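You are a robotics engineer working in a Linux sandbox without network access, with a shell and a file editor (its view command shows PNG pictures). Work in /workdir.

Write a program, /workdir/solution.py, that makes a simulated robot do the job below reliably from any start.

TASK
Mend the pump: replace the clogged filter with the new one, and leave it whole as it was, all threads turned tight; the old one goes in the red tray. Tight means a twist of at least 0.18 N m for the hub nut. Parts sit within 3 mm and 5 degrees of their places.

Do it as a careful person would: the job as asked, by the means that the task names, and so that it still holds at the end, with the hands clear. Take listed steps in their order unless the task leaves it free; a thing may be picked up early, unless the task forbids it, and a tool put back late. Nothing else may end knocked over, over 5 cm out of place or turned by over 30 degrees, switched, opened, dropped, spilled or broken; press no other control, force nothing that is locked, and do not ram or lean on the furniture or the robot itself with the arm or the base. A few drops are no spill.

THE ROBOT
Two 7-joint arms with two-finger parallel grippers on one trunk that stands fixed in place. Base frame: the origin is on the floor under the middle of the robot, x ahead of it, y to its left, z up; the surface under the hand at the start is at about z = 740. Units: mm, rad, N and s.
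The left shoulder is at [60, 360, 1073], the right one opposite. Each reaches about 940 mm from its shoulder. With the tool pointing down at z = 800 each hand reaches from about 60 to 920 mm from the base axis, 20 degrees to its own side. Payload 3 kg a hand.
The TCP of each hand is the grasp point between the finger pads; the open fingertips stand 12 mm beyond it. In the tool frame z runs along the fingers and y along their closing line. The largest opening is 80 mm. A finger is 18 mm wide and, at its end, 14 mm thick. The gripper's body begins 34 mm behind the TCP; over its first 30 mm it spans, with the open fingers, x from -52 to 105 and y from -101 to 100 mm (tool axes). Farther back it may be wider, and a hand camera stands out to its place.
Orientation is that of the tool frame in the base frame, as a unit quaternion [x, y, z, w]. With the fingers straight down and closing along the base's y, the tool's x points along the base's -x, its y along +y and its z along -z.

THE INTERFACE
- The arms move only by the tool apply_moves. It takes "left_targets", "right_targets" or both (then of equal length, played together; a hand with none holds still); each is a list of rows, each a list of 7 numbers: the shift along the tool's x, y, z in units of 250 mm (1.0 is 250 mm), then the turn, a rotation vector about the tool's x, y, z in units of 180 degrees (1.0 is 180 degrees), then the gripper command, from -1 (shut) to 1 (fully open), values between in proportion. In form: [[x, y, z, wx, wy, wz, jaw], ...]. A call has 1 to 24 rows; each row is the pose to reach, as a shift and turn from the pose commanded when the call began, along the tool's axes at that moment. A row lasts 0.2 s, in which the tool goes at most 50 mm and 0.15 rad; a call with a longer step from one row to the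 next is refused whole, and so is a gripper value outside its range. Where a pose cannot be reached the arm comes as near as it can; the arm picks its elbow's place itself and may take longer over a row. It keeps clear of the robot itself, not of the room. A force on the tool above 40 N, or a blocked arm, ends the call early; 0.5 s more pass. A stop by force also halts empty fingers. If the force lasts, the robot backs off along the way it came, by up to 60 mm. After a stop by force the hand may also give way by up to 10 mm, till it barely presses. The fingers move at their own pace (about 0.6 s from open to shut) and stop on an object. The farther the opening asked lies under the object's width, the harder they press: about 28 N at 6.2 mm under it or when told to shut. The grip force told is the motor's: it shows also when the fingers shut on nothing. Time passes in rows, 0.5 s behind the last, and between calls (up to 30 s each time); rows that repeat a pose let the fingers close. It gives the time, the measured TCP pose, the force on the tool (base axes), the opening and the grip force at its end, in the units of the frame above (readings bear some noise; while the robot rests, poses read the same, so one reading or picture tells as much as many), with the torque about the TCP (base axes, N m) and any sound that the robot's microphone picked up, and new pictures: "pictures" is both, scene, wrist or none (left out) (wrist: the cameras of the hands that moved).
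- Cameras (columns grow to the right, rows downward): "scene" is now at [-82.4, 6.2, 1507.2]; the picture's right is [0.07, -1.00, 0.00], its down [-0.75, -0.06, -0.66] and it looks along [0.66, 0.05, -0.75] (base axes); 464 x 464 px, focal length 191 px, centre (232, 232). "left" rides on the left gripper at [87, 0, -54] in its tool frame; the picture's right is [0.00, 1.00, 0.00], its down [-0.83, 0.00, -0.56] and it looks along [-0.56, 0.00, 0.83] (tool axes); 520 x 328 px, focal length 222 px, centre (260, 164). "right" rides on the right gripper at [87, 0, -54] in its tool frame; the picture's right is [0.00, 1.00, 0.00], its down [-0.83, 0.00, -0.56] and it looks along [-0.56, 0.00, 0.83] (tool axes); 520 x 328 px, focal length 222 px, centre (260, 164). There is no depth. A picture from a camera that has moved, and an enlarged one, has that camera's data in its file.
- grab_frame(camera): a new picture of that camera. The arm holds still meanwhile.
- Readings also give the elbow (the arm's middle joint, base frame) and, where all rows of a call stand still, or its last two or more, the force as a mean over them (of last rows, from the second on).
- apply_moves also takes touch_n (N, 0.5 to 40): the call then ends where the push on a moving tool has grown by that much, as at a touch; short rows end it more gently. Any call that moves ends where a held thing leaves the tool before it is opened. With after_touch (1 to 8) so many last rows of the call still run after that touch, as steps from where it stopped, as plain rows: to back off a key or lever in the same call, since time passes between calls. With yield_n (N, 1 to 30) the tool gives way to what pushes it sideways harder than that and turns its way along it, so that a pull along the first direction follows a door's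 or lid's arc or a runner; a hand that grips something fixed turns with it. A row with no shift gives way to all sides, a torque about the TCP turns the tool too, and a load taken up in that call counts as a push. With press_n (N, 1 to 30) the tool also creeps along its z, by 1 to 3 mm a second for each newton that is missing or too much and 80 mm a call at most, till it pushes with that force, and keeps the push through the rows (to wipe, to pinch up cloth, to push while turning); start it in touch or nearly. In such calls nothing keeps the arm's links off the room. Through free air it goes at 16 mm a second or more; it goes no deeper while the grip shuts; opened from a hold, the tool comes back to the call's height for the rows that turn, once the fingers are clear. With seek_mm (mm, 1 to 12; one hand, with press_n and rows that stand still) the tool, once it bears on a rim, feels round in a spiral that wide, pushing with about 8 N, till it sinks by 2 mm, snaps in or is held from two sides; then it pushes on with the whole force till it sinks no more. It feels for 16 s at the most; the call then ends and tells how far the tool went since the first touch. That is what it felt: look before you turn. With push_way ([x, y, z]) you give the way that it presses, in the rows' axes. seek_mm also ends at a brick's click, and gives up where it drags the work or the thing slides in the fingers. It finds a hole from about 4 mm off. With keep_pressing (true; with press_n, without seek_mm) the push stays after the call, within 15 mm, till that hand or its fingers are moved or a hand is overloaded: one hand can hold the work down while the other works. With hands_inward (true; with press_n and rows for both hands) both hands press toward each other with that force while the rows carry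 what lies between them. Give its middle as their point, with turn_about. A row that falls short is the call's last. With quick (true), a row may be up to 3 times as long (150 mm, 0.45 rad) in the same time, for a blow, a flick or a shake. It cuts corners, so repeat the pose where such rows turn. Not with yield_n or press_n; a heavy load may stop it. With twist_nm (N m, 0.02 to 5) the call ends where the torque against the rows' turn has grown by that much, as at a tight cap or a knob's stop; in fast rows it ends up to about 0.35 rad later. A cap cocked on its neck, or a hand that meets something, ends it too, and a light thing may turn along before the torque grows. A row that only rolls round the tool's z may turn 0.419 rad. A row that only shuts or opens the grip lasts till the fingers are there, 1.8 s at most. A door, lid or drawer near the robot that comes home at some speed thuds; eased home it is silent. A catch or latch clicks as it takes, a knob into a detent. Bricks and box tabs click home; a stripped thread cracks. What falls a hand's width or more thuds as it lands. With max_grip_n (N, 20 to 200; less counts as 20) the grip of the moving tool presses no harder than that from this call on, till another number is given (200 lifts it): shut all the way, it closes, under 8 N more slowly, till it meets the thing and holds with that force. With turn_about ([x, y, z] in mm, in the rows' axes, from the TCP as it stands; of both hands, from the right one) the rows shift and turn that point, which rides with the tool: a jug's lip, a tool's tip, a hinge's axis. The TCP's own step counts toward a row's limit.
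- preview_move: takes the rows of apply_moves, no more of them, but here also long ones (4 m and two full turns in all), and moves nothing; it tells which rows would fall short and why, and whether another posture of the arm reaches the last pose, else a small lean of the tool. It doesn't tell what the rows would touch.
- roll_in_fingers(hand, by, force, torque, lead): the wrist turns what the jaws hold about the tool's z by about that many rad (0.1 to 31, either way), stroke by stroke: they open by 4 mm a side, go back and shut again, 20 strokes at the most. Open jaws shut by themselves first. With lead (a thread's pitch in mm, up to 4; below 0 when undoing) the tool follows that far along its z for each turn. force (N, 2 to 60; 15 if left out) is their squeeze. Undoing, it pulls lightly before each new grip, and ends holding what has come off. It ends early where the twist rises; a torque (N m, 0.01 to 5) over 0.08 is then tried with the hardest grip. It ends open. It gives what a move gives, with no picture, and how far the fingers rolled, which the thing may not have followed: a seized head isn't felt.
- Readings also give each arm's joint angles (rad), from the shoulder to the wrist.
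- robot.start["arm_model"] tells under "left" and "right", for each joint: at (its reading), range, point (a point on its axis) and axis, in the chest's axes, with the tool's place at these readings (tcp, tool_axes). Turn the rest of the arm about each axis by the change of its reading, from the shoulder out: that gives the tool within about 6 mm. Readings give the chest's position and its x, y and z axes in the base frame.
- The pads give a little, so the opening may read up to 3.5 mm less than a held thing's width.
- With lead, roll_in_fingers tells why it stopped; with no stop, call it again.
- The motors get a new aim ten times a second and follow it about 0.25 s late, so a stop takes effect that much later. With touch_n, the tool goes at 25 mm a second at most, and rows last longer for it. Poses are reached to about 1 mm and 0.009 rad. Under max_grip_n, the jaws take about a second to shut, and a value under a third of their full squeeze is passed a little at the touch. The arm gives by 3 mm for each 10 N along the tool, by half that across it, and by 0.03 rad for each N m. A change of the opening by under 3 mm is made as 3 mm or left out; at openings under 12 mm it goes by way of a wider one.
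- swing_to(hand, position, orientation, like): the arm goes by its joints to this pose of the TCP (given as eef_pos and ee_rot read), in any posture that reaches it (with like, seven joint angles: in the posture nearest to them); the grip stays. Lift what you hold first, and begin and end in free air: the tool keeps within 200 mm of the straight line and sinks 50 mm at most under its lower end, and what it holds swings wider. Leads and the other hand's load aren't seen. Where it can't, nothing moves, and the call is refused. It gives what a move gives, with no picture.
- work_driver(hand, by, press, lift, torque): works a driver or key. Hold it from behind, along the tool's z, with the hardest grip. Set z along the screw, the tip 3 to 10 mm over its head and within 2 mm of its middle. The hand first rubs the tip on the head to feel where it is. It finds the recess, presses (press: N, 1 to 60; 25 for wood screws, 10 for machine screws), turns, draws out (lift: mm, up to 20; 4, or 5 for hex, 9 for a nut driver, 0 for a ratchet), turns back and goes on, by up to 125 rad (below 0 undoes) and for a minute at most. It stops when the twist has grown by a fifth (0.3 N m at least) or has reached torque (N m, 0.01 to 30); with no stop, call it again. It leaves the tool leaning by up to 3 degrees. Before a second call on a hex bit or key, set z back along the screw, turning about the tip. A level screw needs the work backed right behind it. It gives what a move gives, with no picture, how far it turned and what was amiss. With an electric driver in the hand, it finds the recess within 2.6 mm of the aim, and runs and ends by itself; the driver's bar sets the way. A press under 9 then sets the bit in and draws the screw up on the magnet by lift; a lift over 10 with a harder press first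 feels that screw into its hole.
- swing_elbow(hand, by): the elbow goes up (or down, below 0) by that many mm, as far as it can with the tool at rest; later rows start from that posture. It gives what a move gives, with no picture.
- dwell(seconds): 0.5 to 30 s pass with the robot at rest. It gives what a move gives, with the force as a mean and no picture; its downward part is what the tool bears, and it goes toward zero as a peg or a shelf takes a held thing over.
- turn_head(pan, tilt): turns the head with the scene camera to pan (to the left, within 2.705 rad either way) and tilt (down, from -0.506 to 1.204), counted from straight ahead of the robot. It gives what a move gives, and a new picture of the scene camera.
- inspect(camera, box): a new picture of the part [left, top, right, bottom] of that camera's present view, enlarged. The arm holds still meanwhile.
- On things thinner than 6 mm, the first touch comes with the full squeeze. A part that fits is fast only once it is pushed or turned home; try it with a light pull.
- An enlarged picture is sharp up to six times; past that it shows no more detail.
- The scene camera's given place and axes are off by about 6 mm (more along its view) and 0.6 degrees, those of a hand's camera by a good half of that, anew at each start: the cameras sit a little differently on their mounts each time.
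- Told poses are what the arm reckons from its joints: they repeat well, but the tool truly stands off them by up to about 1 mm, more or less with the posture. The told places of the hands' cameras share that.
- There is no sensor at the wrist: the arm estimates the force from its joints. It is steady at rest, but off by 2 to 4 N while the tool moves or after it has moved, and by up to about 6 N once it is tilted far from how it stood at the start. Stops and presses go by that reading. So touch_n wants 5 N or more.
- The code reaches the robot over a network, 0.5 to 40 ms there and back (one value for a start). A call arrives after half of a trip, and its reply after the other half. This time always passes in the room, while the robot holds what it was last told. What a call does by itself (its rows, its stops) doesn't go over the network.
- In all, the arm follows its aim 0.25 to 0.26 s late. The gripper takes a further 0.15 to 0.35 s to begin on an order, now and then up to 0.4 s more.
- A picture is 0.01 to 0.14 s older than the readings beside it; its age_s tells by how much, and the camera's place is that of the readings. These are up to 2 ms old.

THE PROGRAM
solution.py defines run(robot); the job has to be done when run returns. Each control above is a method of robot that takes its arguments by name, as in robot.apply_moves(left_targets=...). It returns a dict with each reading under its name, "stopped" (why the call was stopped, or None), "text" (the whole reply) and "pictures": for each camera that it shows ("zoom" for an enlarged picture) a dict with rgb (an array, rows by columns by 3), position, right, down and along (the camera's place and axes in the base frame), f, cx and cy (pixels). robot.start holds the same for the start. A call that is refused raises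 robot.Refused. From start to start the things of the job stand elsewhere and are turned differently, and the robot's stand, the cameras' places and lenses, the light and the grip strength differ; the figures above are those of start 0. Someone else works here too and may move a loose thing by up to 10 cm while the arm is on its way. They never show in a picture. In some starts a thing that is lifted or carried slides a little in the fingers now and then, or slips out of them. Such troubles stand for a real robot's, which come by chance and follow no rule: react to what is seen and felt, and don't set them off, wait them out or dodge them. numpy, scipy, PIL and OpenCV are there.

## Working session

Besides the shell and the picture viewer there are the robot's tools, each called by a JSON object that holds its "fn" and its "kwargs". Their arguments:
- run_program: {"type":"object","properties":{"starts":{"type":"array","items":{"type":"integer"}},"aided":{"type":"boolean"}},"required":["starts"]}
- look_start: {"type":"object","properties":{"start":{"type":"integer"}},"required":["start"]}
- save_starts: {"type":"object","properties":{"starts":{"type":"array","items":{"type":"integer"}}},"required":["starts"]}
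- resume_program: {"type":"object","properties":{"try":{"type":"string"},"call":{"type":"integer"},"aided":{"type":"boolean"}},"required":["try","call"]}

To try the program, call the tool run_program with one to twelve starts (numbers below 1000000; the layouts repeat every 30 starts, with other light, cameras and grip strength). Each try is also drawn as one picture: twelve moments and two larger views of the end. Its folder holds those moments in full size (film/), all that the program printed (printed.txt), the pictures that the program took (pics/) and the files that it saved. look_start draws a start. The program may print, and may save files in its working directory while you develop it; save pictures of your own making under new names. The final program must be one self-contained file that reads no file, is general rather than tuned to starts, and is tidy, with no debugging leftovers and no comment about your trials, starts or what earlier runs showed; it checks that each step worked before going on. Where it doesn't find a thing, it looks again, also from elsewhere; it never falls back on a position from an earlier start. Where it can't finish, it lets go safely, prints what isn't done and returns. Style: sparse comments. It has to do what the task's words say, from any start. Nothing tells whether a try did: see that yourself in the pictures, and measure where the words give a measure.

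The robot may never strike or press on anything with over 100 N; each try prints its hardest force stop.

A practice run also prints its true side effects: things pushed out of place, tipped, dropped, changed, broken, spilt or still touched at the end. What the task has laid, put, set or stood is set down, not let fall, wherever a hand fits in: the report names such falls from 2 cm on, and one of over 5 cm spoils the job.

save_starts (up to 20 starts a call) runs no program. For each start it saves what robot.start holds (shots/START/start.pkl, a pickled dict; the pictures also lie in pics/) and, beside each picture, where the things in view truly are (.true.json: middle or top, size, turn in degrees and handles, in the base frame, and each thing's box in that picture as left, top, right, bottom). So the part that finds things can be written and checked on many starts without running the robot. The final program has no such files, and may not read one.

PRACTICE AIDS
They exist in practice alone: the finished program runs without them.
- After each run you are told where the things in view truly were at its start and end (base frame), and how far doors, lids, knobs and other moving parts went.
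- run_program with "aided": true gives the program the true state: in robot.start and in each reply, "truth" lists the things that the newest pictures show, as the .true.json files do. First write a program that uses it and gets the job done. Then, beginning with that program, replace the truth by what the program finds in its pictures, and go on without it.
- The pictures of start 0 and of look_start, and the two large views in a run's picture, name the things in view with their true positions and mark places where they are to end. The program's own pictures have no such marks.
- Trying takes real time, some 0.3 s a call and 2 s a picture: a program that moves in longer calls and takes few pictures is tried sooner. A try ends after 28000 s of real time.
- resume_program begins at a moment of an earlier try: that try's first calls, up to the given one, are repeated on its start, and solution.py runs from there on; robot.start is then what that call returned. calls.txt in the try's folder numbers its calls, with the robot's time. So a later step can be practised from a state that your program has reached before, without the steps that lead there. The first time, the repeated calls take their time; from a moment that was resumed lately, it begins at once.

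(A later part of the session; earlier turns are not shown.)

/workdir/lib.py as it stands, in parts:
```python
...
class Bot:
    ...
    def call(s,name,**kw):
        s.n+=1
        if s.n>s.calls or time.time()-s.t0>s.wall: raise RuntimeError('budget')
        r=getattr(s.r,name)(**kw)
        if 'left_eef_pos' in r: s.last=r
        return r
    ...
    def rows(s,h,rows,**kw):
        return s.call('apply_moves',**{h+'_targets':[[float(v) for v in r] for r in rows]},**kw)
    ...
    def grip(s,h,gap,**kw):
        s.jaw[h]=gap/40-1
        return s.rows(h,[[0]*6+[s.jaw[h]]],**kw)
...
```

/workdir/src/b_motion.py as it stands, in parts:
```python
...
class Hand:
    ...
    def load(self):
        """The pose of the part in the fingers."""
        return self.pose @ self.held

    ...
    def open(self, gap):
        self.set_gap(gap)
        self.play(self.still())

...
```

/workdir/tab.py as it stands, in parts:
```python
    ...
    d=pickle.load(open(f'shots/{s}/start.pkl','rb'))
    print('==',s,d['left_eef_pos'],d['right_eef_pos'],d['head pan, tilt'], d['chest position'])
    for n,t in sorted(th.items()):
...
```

View /workdir/runs/014_start0/film.png

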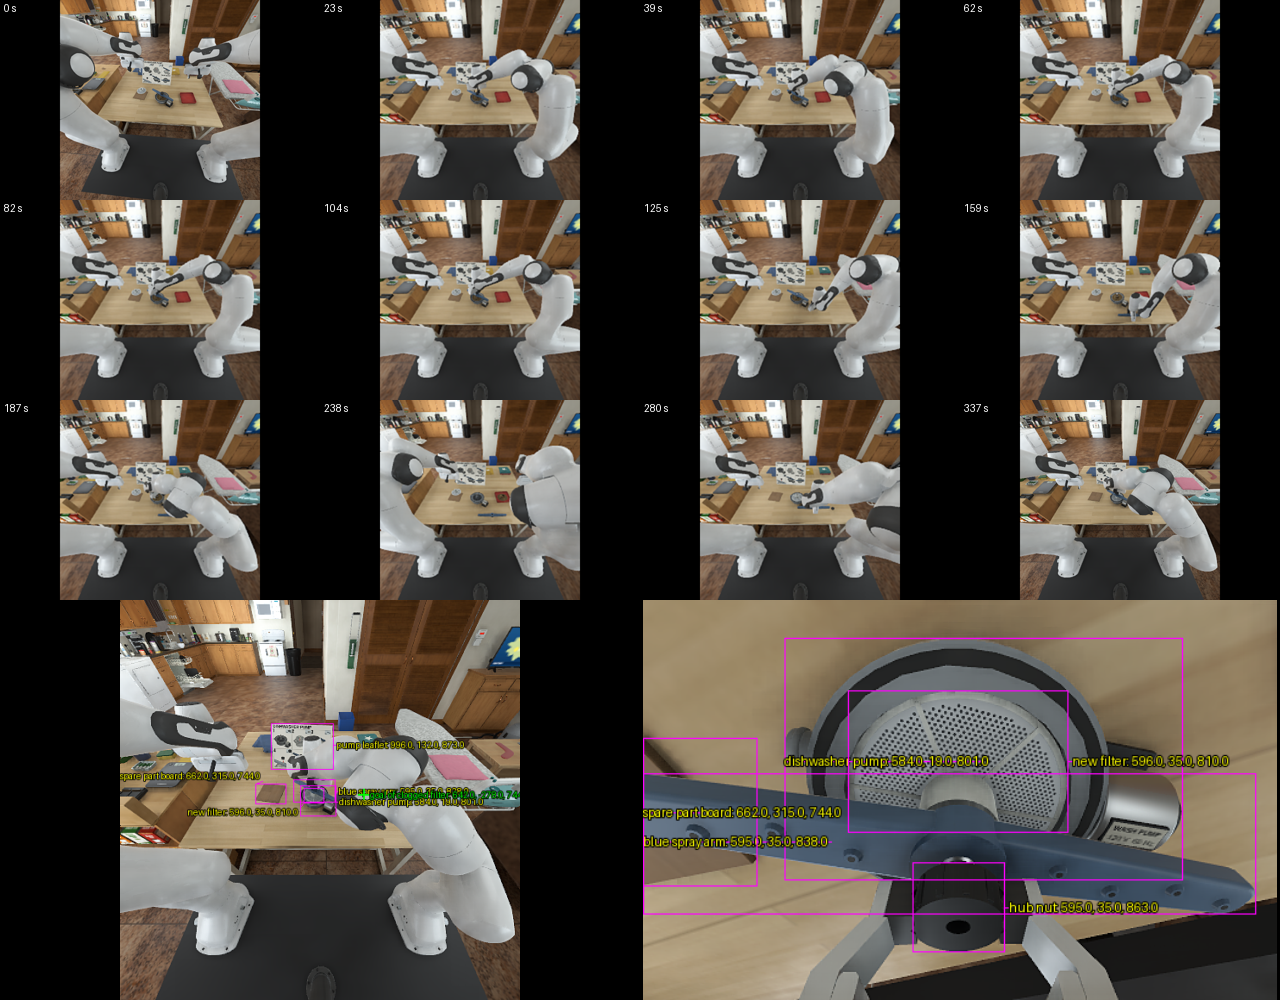

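```bash
cd /workdir; grep -n -B14 -A26 '# SLIP' runs/014_start0/log.txt | cut -d- -f2- | cut -c1-200; cat > rep.py <<'EOF'
import pickle,sys,numpy as np
def replies(run):
    out=[]
    with open(f'/workdir/runs/{run}/replies.pkl','rb') as f:
        while True:
            try: out.append(pickle.load(f))
            except EOFError: return out
EOF
python3 - <<'EOF'
from rep import *
R=replies('014_start0'); last=None
for i,(n,r) in enumerate(R):
    if 'right_elbow' in r:
        e=np.array(r['right_elbow'])
        if last is None or np.linalg.norm(e-last)>70: print(i,r['right_eef_pos'],r['right_joint angles'],e); last=e
print([ (j['range']) for j in R[0][1]['arm_model']['right']['joints']] if 'joints' in R[0][1]['arm_model']['right'] else R[0][1]['arm_model']['right'])
EOF
```

```text
59 97.4 unscrew>grip_nut>roll r 13  [594.6, 35.1, 872.0] q7 1.524 F [0.7, 1.3, -0.7] Tz -0.03 g 46.4 
60 98.1 remove_nut>unscrew>grip_nut r 1  [594.6, 35.5, 868.0] q7 1.515 F [0.6, -0.5, -0.9] Tz -0.07 g 46.4 
61 99.7 unscrew>grip_nut>shut r 1  [594.4, 35.3, 868.9] q7 1.517 F [-0.9, -2.1, -0.7] Tz -0.08 g 32.3 
62 102.6 remove_nut>unscrew>roll r 12  [595.9, 35.6, 870.0] q7 -2.873 F [0.4, -0.3, -0.2] Tz 0.0 g 32.3 
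  TRUE N[595,35,864] y-88 t0 f855
63 103.7 remove_nut>unscrew r 3  [595.4, 35.6, 872.1] q7 -2.869 F [0.1, 1.0, -0.7] Tz -0.06 g 32.3 
  TRUE N[595,35,867] y-88 t0 f857
  # pull 7 2.1000000000000227 [0.1, 1.0, -0.7]
64 105.0 remove_nut>unscrew r 4 {'touch_n': 7} [595.5, 35.4, 876.0] q7 -2.873 F [-0.2, 1.5, -0.3] Tz -0.12 g 32.3 
  TRUE N[595,35,870] y-88 t0 f861
65 106.3 remove_nut>lift>go r 4  [595.3, 35.6, 888.8] q7 -2.88 F [-0.6, 2.2, -0.5] Tz -0.09 g 32.3 
  TRUE N[595,35,883] y-88 t0 f874
66 110.7 carry>travel>go r 21  [492.4, -275.7, 889.3] q7 -0.888 F [-1.2, 1.2, 0.3] Tz -0.16 g 0.0 stopped in row 21 (right hand): the held thing left the tool heard=thud
  TRUE N[504,-246,753] y144 t0 f744
275.7  889.3]
67 112.8 vantages>travel>go r 8  [492.3, -275.7, 900.1] q7 -0.003 F [-2.1, 0.0, -1.7] Tz -0.01 g 79.8 
  TRUE N[504,-246,749] y144 t0 f740
68 grab_frame right find>vantages>look
69 114.2 pick>travel>go r 4  [502.1, -246.6, 888.6] q7 -0.262 F [0.1, -0.1, -0.4] Tz -0.03 g 54.7 
70 115.3 pick>travel>go r 3  [501.8, -246.3, 812.6] q7 -0.051 F [-0.8, 1.3, -0.6] Tz -0.04 g 54.7 
  TRUE N[477,-174,749] y139 t0 f740
71 grab_frame right remove_nut>pick>look
  # pick hub nut [ 501.64 -246.63  743.43] None
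72 116.4 vantages>travel>go r 3  [501.2, -246.3, 887.7] q7 -0.248 F [0.4, 0.7, -1.6] Tz -0.11 g 79.8 
  TRUE N[474,-165,749] y139 t0 f740
73 117.7 vantages>travel>go r 4  [501.8, -247.0, 900.3] q7 0.024 F [1.5, -0.4, -0.3] Tz -0.12 g 79.8 
74 grab_frame right find>vantages>look
75 119.3 vantages>travel>go r 4  [448.5, -260.4, 1000.4] q7 -0.194 F [-0.6, 1.5, -1.1] Tz -0.12 g 79.8 
76 grab_frame right find>vantages>look
77 120.9 pick>travel>go r 5  [472.8, -165.7, 888.0] q7 -0.223 F [-1.2, 0.0, -0.9] Tz -0.03 g 54.7 
78 122.0 pick>travel>go r 3  [472.2, -166.2, 811.9] q7 -0.009 F [1.8, -1.3, 0.6] Tz -0.13 g 54.7 
79 grab_frame right remove_nut>pick>look
  # pick hub nut [ 472.12 -165.58  742.81] (array([ 472.55, -164.51,  741.84]), np.float64(0.2538457692907215), np.float64(0.0014411359938585634))
80 122.9 grip>travel>go r 2  [472.8, -164.4, 778.3] q7 0.084 F [0.4, -0.3, -1.0] Tz -0.03 g 54.7 
81 124.8 pick>grip>feel r 7 {'touch_n': 7.0} [472.6, -164.2, 756.5] q7 0.131 F [0.4, 0.7, -0.1] Tz -0.06 g 54.7 
82 126.4 pick>grip>shut r 1  [472.6, -164.1, 756.5] q7 0.131 F [0.2, 0.8, -0.1] Tz -0.06 g 31.9 
  TRUE N[473,-164,750] y139 t0 f740
83 grab_frame right pick>grip>look
  # grip hub nut [ -0.3    0.   -14.66] (array([ -0.3 ,   0.  , -14.66]), array([ -0.25,   0.32, -42.2 ]))
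84 127.7 remove_nut>lift>go r 4  [472.7, -164.4, 775.9] q7 0.091 F [0.2, 0.5, -2.1] Tz -0.17 g 31.9 
  TRUE N[473,-164,769] y139 t0 f759
0 [576.5, -245.9, 1085.7] [0.127, -0.066, 0.089, 2.108, 0.007, 1.101, 0.211] [ 120.  -345.1 1394. ]
2 [479.3, -400.6, 1039.5] [-0.007, -0.346, -0.087, 2.522, -0.035, 0.963, -0.07] [  30.  -367.  1398.1]
5 [558.5, 11.3, 960.5] [0.386, 0.349, 0.274, 1.911, -0.122, 0.894, 0.082] [ 221.  -270.9 1342.9]
11 [599.0, 35.6, 895.2] [0.298, 0.602, 0.382, 1.728, -0.278, 0.866, -0.702] [ 282.  -259.  1290.2]
25 [595.7, 35.0, 862.7] [-0.04, 0.81, 0.796, 1.71, -0.705, 0.932, -2.866] [ 331.  -312.1 1248.9]
27 [594.6, 35.0, 862.6] [0.689, 0.609, -0.059, 1.754, 0.049, 0.78, 1.513] [ 254.8 -206.  1285.2]
30 [595.1, 34.6, 864.4] [-0.051, 0.812, 0.806, 1.714, -0.707, 0.934, -2.871] [ 330.9 -314.1 1249. ]
32 [595.4, 34.1, 864.4] [0.681, 0.607, -0.051, 1.752, 0.045, 0.784, 1.508] [ 255.2 -207.  1286. ]
35 [595.3, 34.7, 864.5] [-0.049, 0.81, 0.806, 1.716, -0.71, 0.93, -2.866] [ 331.  -314.1 1249.9]
37 [595.0, 34.7, 864.7] [0.681, 0.607, -0.049, 1.749, 0.042, 0.791, 1.515] [ 254.9 -207.  1285. ]
40 [595.5, 34.9, 866.0] [-0.051, 0.808, 0.808, 1.716, -0.714, 0.932, -2.873] [ 330.1 -313.9 1250.1]
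42 [594.6, 34.9, 865.7] [0.681, 0.604, -0.049, 1.752, 0.035, 0.785, 1.52] [ 255.2 -207.1 1286.1]
45 [595.8, 35.3, 867.0] [-0.054, 0.808, 0.813, 1.716, -0.714, 0.934, -2.871] [ 331.  -315.1 1249.9]
47 [595.0, 35.9, 867.0] [0.675, 0.604, -0.042, 1.752, 0.037, 0.785, 1.52] [ 254.9 -208.1 1285.9]
50 [595.4, 34.8, 868.1] [-0.054, 0.805, 0.813, 1.716, -0.71, 0.935, -2.868] [ 330.1 -314.  1250.9]
53 [595.3, 34.3, 870.5] [0.672, 0.599, -0.04, 1.749, 0.026, 0.801, 1.52] [ 255.1 -208.9 1288. ]
56 [595.7, 35.2, 869.5] [-0.059, 0.806, 0.819, 1.716, -0.712, 0.937, -2.871] [ 329.9 -316.  1251. ]
59 [594.6, 35.1, 872.0] [0.668, 0.59, -0.035, 1.763, 0.028, 0.784, 1.524] [ 253.1 -211.  1290.1]
62 [595.9, 35.6, 870.0] [-0.052, 0.808, 0.817, 1.705, -0.703, 0.953, -2.873] [ 329.7 -314.  1250.1]
66 [492.4, -275.7, 889.3] [-0.349, 0.023, 0.538, 2.599, -0.007, 0.522, -0.888] [ 148.  -346.9 1387. ]
70 [501.8, -246.3, 812.6] [-0.211, 0.3, 0.403, 2.527, -0.342, 0.354, -0.051] [ 229.1 -363.1 1352.1]
72 [501.2, -246.3, 887.7] [-0.302, 0.07, 0.545, 2.55, -0.07, 0.531, -0.248] [ 161. -347. 1383.]
75 [448.5, -260.4, 1000.4] [-0.241, -0.389, 0.496, 2.63, 0.243, 0.876, -0.194] [  18.  -309.2 1393.1]
77 [472.8, -165.7, 888.0] [-0.194, 0.077, 0.623, 2.543, -0.094, 0.543, -0.223] [ 158.9 -330.  1382.9]
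78 [472.2, -166.2, 811.9] [-0.099, 0.314, 0.469, 2.525, -0.412, 0.358, -0.009] [ 230.1 -339.1 1350.8]
85 [472.3, -163.3, 891.9] [-0.213, 0.066, 0.649, 2.545, -0.079, 0.543, -0.236] [ 155.1 -330.1 1384. ]
87 [463.8, -360.6, 784.5] [-0.335, 0.291, 0.255, 2.674, -0.339, 0.195, -0.054] [ 224.9 -394.9 1353.1]
94 [463.4, -360.3, 888.3] [-0.515, -0.08, 0.529, 2.716, 0.101, 0.496, -0.37] [ 120.  -346.  1394.1]
95 [595.9, 35.0, 896.7] [0.089, 0.661, 0.632, 1.728, -0.478, 0.911, -0.038] [ 301.1 -289.  1281.2]
109 [384.2, -124.0, 891.8] [-0.372, -0.154, 1.047, 2.707, 0.265, 0.541, -1.129] [  78.8 -291.1 1392. ]
110 [384.1, -122.0, 784.4] [-0.15, 0.372, 0.618, 2.63, -0.787, 0.297, -0.365] [ 242.9 -338.9 1342.9]
118 [385.1, -122.1, 887.9] [-0.503, -0.162, 1.189, 2.704, 0.312, 0.529, -1.159] [  79.  -282.8 1389.9]
121 [594.8, 35.0, 896.8] [-1.763, -0.789, 2.25, 1.712, 0.719, 0.998, -0.414] [ 173.1 -116.  1259.2]
155 [633.3, -246.0, 912.8] [-1.922, -0.646, 2.042, 2.037, 0.737, 0.927, -0.478] [ 205.1 -179.1 1302.9]
166 [641.0, -278.3, 780.2] [-2.203, -0.84, 2.344, 1.993, 0.935, 0.724, -0.883] [ 269.  -174.1 1241. ]
171 [640.7, -278.7, 888.0] [-2.047, -0.653, 2.131, 2.042, 0.745, 0.862, -0.778] [ 226.2 -189.9 1298. ]
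172 [480.1, -400.1, 1039.8] [-1.176, -0.654, 1.004, 2.487, 0.606, 1.122, -0.569] [  63.9 -188.  1350.9]
216 [383.2, -122.9, 754.4] [-1.55, -0.574, 2.414, 2.548, 1.229, 0.394, -1.822] [ 110.1 -135.  1305.1]
220 [382.8, -122.8, 890.8] [-0.667, -0.349, 1.401, 2.69, 0.635, 0.609, -1.391] [  35.1 -237.  1375. ]
221 [594.5, 34.9, 890.7] [-1.703, -0.855, 2.168, 1.71, 0.819, 1.028, -0.787] [ 162.9 -102.1 1245.1]
230 [462.3, -360.1, 887.8] [-1.398, -0.527, 1.517, 2.655, 0.869, 0.724, -0.913] [ 115. -193. 1348.]
233 [463.5, -360.5, 779.2] [-1.963, -0.606, 2.183, 2.567, 1.22, 0.522, -1.145] [ 206.1 -184.1 1305.9]
238 [462.5, -359.6, 891.0] [-1.377, -0.485, 1.489, 2.656, 0.803, 0.71, -0.867] [ 113.1 -205.  1356. ]
239 [593.9, 35.4, 891.2] [-1.714, -0.848, 2.182, 1.703, 0.794, 1.031, -0.742] [ 165.1 -104.  1246.1]
247 [593.7, 34.3, 870.1] [-2.093, -0.651, 2.676, 1.752, 0.387, 0.822, -3.517] [ 217.1 -161.8 1280. ]
250 [594.4, 35.4, 868.2] [-1.597, -1.094, 1.965, 1.677, 1.098, 1.171, 0.963] [ 143.8  -67.2 1189.9]
252 [595.2, 36.2, 868.6] [-2.046, -0.681, 2.618, 1.73, 0.426, 0.852, -3.529] [ 213. -153. 1274.]
{'at': [0.12723, -0.06615, 0.08866, 2.10836, 0.00628, 1.1006, 0.21188], 'range': [[-2.86234, 2.86234], [-1.72788, 1.72788], [-2.86234, 2.86234], [0.10472, 3.03687], [-2.86234, 2.86234], [-0.57596, 3.12414], [-3.64774, 2.07694]], 'point': [[60.0, -360.0, 0.0], [60.0, -360.0, 0.0], [39.3, -362.6, 315.3], [119.7, -345.0, 320.7], [490.6, -264.4, 219.8], [490.6, -264.4, 219.8], [576.5, -245.8, 112.6]], 'axis': [[0.0, 0.0, 1.0], [-0.1269, 0.9919, 0.0], [-0.0655, -0.0084, 0.9978], [-0.214, 0.9768, -0.0058], [0.8708, 0.188, -0.4543], [-0.2111, 0.9775, -0.0002], [-0.0013, -0.0005, -1.0]], 'slides': [False, False, False, False, False, False, False], 'tcp': [576.3, -245.9, 12.6], 'tool_axes':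 [[-1.0, -0.0009, 0.0013], [-0.0009, 1.0, -0.0005], [-0.0013, -0.0005, -1.0]]}
```

```bash
cd /workdir; cat > solution.py <<'EOF'
import sys; sys.path.insert(0,'/workdir')
from lib import *
def run(robot):
    b=Bot(robot,calls=150,wall=900); h='right'
    def st(tag):
        r=b.last; T={t['name']:t for t in r['truth']}
        ex=[(k,v) for k,v in r.items() if not k.startswith(('left_','right_','chest','head','text','pictures','truth','time_s','stopped','left joints','right joints'))]
        print(tag,r['time_s'],(r['stopped'] or '')[:90],r[h+'_eef_pos'][2],'q7',r[h+'_joint angles'][6],'Fz',r[h+'_contact_force'][2],'Tz',r[h+'_wrist_torque'][2],'g',r[h+'_finger_gap'],r[h+'_grip_force'],'| nut',T['hub nut']['yaw'],T['hub nut']['foot_top_z'][0],'arm',T['blue spray arm']['yaw'],'pump',T['dishwasher pump']['yaw'],ex or '')
    print([t for t in b.last['truth'] if t['name']=='hub nut'])
    S=4.8
    for i in range(5):
        b.rows(h,[[0,0,1.25*S/6.283*(k+1)/12/250,0,0,S*(k+1)/12/np.pi,-1] for k in range(12)],twist_nm=0.3); st('turn')
        b.grip(h,46)
        b.rows(h,[[0,0,0,0,0,-(S if i<4 else S/2)*(k+1)/12/np.pi,b.jaw[h]] for k in range(12)]); b.grip(h,0)
    for i in range(3):
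        r=b.call('roll_in_fingers',hand=h,by=15,lead=1.25,torque=0.25,force=20); st('rif')
        if 'tight' in r['text'] or 'twist' in r['text']: break
    print(r['text'][:700])
    print([t for t in b.last['truth'] if t['name']=='hub nut'])
    b.grip(h,0,max_grip_n=200); st('grip')
    for i in range(22):
        b.rows(h,[[0,0,0,0,0,0.04/np.pi,-1]]); st('inc')
EOF
```

```text
(no output)
```

{"fn": "resume_program", "kwargs": {"try": "runs/014_start0", "call": 254, "aided": true}}

```text
start 0: the program ran to its end; ended at 428 s after 44 calls; force stops 0; side effects: dwp nut is still touched; picture: runs/015_start0/film.png
truly, at the start (base frame, mm): dishwasher pump middle [585.0, 19.0, 801.0], turned -125.0 degrees; new filter middle [736.0, 318.0, 763.0], turned 151.0 degrees; blue spray arm middle [596.0, 35.0, 838.0], turned -125.0 degrees; hub nut middle [596.0, 35.0, 857.0], turned -125.0 degrees; clogged filter middle [596.0, 35.0, 809.0], turned -125.0 degrees; dwp scrap top [642.0, -278.0, 744.0], turned -85.0 degrees; red tray middle [642.0, -278.0, 752.0], turned -85.0 degrees; spare part board middle [662.0, 315.0, 744.0], turned -99.0 degrees
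truly, at the end (base frame, mm): dishwasher pump middle [584.0, 20.0, 801.0], turned -125.0 degrees; new filter middle [595.0, 35.0, 810.0], turned 114.0 degrees; blue spray arm middle [594.0, 35.0, 838.0], turned -126.0 degrees; hub nut middle [595.0, 35.0, 857.0], turned 125.0 degrees; clogged filter middle [642.0, -279.0, 759.0], turned -155.0 degrees; dwp scrap top [642.0, -278.0, 744.0], turned -85.0 degrees; spare part board middle [662.0, 315.0, 744.0], turned -99.0 degrees; red tray middle [642.0, -278.0, 752.0], turned -85.0 degrees; pump leaflet middle [996.0, 132.0, 873.0], turned -95.0 degrees
truly, parts that move: iron heat dial turns from 0 (shut) to 270 (open) degrees: 0 at the start, 0 to 0 on the way, 0 at the end
-0.11]
right_finger_gap: 50.5
right_grip_force: 0.0
right_joint angles: [-1.595, -1.107, 1.967, 1.679, 1.117, 1.169, 0.62]
right_elbow: [143.9, -65.0, 1186.1]

[{'name': 'hub nut', 'centre': [594.0, 35.0, 857.0], 'size': [33.0, 33.0, 19.0], 'yaw': 144.0, 'tilt': 0, 'foot_top_z': [847.0, 866.0]}]
grip 412.7  861.5 q7 0.62 Fz -1.0 Tz -0.1 g 32.3 28.2 | nut 144.0 847.0 arm -125.0 pump -124.0 
inc 413.4  861.5 q7 0.651 Fz -1.7 Tz 0.15 g 32.3 27.8 | nut 142.0 847.0 arm -125.0 pump -124.0 
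inc 414.1  861.5 q7 0.691 Fz -1.0 Tz 0.2 g 32.3 27.9 | nut 140.0 847.0 arm -125.0 pump -124.0 
inc 414.8  861.5 q7 0.731 Fz 0.3 Tz 0.19 g 32.3 28.1 | nut 138.0 847.0 arm -125.0 pump -124.0 
inc 415.5  861.5 q7 0.766 Fz -2.2 Tz 0.18 g 32.3 27.8 | nut 136.0 847.0 arm -125.0 pump -124.0 
inc 416.2  861.5 q7 0.801 Fz -2.2 Tz 0.32 g 32.3 27.7 | nut 135.0 847.0 arm -125.0 pump -124.0 
inc 416.9  861.5 q7 0.845 Fz -2.3 Tz 0.34 g 32.7 28.0 | nut 135.0 847.0 arm -125.0 pump -124.0 
inc 417.6  861.5 q7 0.881 Fz -3.3 Tz 0.26 g 32.3 27.9 | nut 135.0 847.0 arm -125.0 pump -124.0 
inc 418.4  861.5 q7 0.92 Fz -1.6 Tz 0.24 g 32.3 28.6 | nut 135.0 847.0 arm -125.0 pump -124.0 
inc 419.1  861.5 q7 0.958 Fz 0.4 Tz 0.18 g 32.3 28.2 | nut 134.0 847.0 arm -125.0 pump -124.0 
inc 419.8  861.5 q7 1.0 Fz -1.0 Tz 0.05 g 31.9 28.3 | nut 134.0 847.0 arm -125.0 pump -124.0 
inc 420.6  861.5 q7 1.042 Fz -1.6 Tz 0.03 g 31.9 28.1 | nut 134.0 847.0 arm -125.0 pump -124.0 
inc 421.3  861.5 q7 1.086 Fz -0.9 Tz -0.01 g 31.5 28.6 | nut 134.0 847.0 arm -125.0 pump -124.0 
inc 422.0  861.5 q7 1.124 Fz -0.9 Tz 0.11 g 31.2 27.8 | nut 134.0 847.0 arm -125.0 pump -124.0 
inc 422.7  861.5 q7 1.168 Fz -1.0 Tz -0.06 g 30.8 27.6 | nut 134.0 847.0 arm -125.0 pump -124.0 
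inc 423.4  861.5 q7 1.206 Fz -0.2 Tz -0.11 g 30.4 27.6 | nut 134.0 847.0 arm -125.0 pump -124.0 
inc 424.1  861.5 q7 1.23 Fz -0.6 Tz 0.28 g 30.0 27.8 | nut 134.0 847.0 arm -125.0 pump -124.0 
inc 424.8  861.5 q7 1.265 Fz -0.9 Tz 0.45 g 30.0 27.5 | nut 132.0 847.0 arm -125.0 pump -124.0 
inc 425.5  861.5 q7 1.304 Fz -1.2 Tz 0.33 g 30.0 28.2 | nut 130.0 847.0 arm -125.0 pump -124.0 
inc 426.2  861.5 q7 1.342 Fz 0.2 Tz 0.57 g 30.0 28.3 | nut 128.0 847.0 arm -125.0 pump -124.0 
inc 426.9  861.5 q7 1.386 Fz -1.9 Tz 0.32 g 30.0 27.8 | nut 126.0 847.0 arm -125.0 pump -125.0 
inc 427.6  861.5 q7 1.419 Fz -1.2 Tz 0.54 g 30.0 28.3 | nut 125.0 847.0 arm -126.0 pump -125.0 
inc 428.3  861.5 q7 1.459 Fz -0.9 Tz 0.68 g 30.8 27.4 | nut 125.0 847.0 arm -126.0 pump -125.0
```

```bash
cd /workdir; head -32 runs/015_start0/printed.txt | cut -c1-600
```

```text
[{'name': 'hub nut', 'centre': [595.0, 35.0, 863.0], 'size': [33.0, 33.0, 19.0], 'yaw': -117.0, 'tilt': 0, 'foot_top_z': [854.0, 873.0]}]
turn 329.1  867.2 q7 0.96 Fz -1.8 Tz -0.08 g 30.0 28.0 | nut -30.0 853.0 arm -125.0 pump -124.0 
turn 338.4  866.6 q7 0.956 Fz -0.1 Tz -0.1 g 30.8 28.6 | nut 55.0 852.0 arm -125.0 pump -124.0 
turn 347.4  865.6 q7 0.96 Fz -1.1 Tz -0.21 g 31.5 27.9 | nut 140.0 851.0 arm -125.0 pump -124.0 
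turn 355.8  864.2 q7 0.96 Fz -0.7 Tz -0.07 g 32.3 27.8 | nut -135.0 850.0 arm -125.0 pump -124.0 
turn 364.5  863.5 q7 0.956 Fz 0.1 Tz -0.13 g 32.3 28.3 | nut -51.0 849.0 arm -125.0 pump -124.0 
rif 410.9 the twist at the wrist rose to the torque asked for 861.6 q7 0.62 Fz -0.8 Tz -0.11 g 50.5 0.0 | nut 144.0 847.0 arm -125.0 pump -124.0 [('fingers rolled', 8.901), ('strokes', 5)]
time_s: 410.9
left_eef_pos: [481.0, 400.1, 1039.9]
left_ee_rot: [0.001, 1.0, 0.001, -0.001]
left_contact_force: [1.0, -1.0, 0.1]
left_mean force: [0.97, -1.02, 0.07]
left_wrist_torque: [0.18, 0.15, 0.03]
left_finger_gap: 80.2
left_grip_force: 0.0
left_joint angles: [-0.105, -0.339, 0.01, 2.517, 0.002, 0.965, -0.099]
left_elbow: [32.8, 355.9, 1398.1]
right_eef_pos: [593.9, 35.2, 861.6]
right_ee_rot: [0.278, 0.961, 0.001, -0.001]
right_contact_force: [2.5, 0.1, -0.8]
right_mean force: [2.59, 0.1, -0.89]
right_wrist_torque: [-0.13, 0.26, -0.11]
right_finger_gap: 50.5
right_grip_force: 0.0
right_joint angles: [-1.595, -1.107, 1.967, 1.679, 1.117, 1.169, 0.62]
right_elbow: [143.9, -65.0, 1186.1]

[{'name': 'hub nut', 'centre': [594.0, 35.0, 857.0], 'size': [33.0, 33.0, 19.0], 'yaw': 144.0, 'tilt': 0, 'foot_top_z': [847.0, 866.0]}]
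grip 412.7  861.5 q7 0.62 Fz -1.0 Tz -0.1 g 32.3 28.2 | nut 144.0 847.0 arm -125.0 pump -124.0 
inc 413.4  861.5 q7 0.651 Fz -1.7 Tz 0.15 g 32.3 27.8 | nut 142.0 847.0 arm -125.0 pump -124.0 
inc 414.1  861.5 q7 0.691 Fz -1.0 Tz 0.2 g 32.3 27.9 | nut 140.0 847.0 arm -125.0 pump -124.0 
inc 414.8  861.5 q7 0.731 Fz 0.3 Tz 0.19 g 32.3 28.1 | nut 138.0 847.0 arm -125.0 pump -124.0 
```

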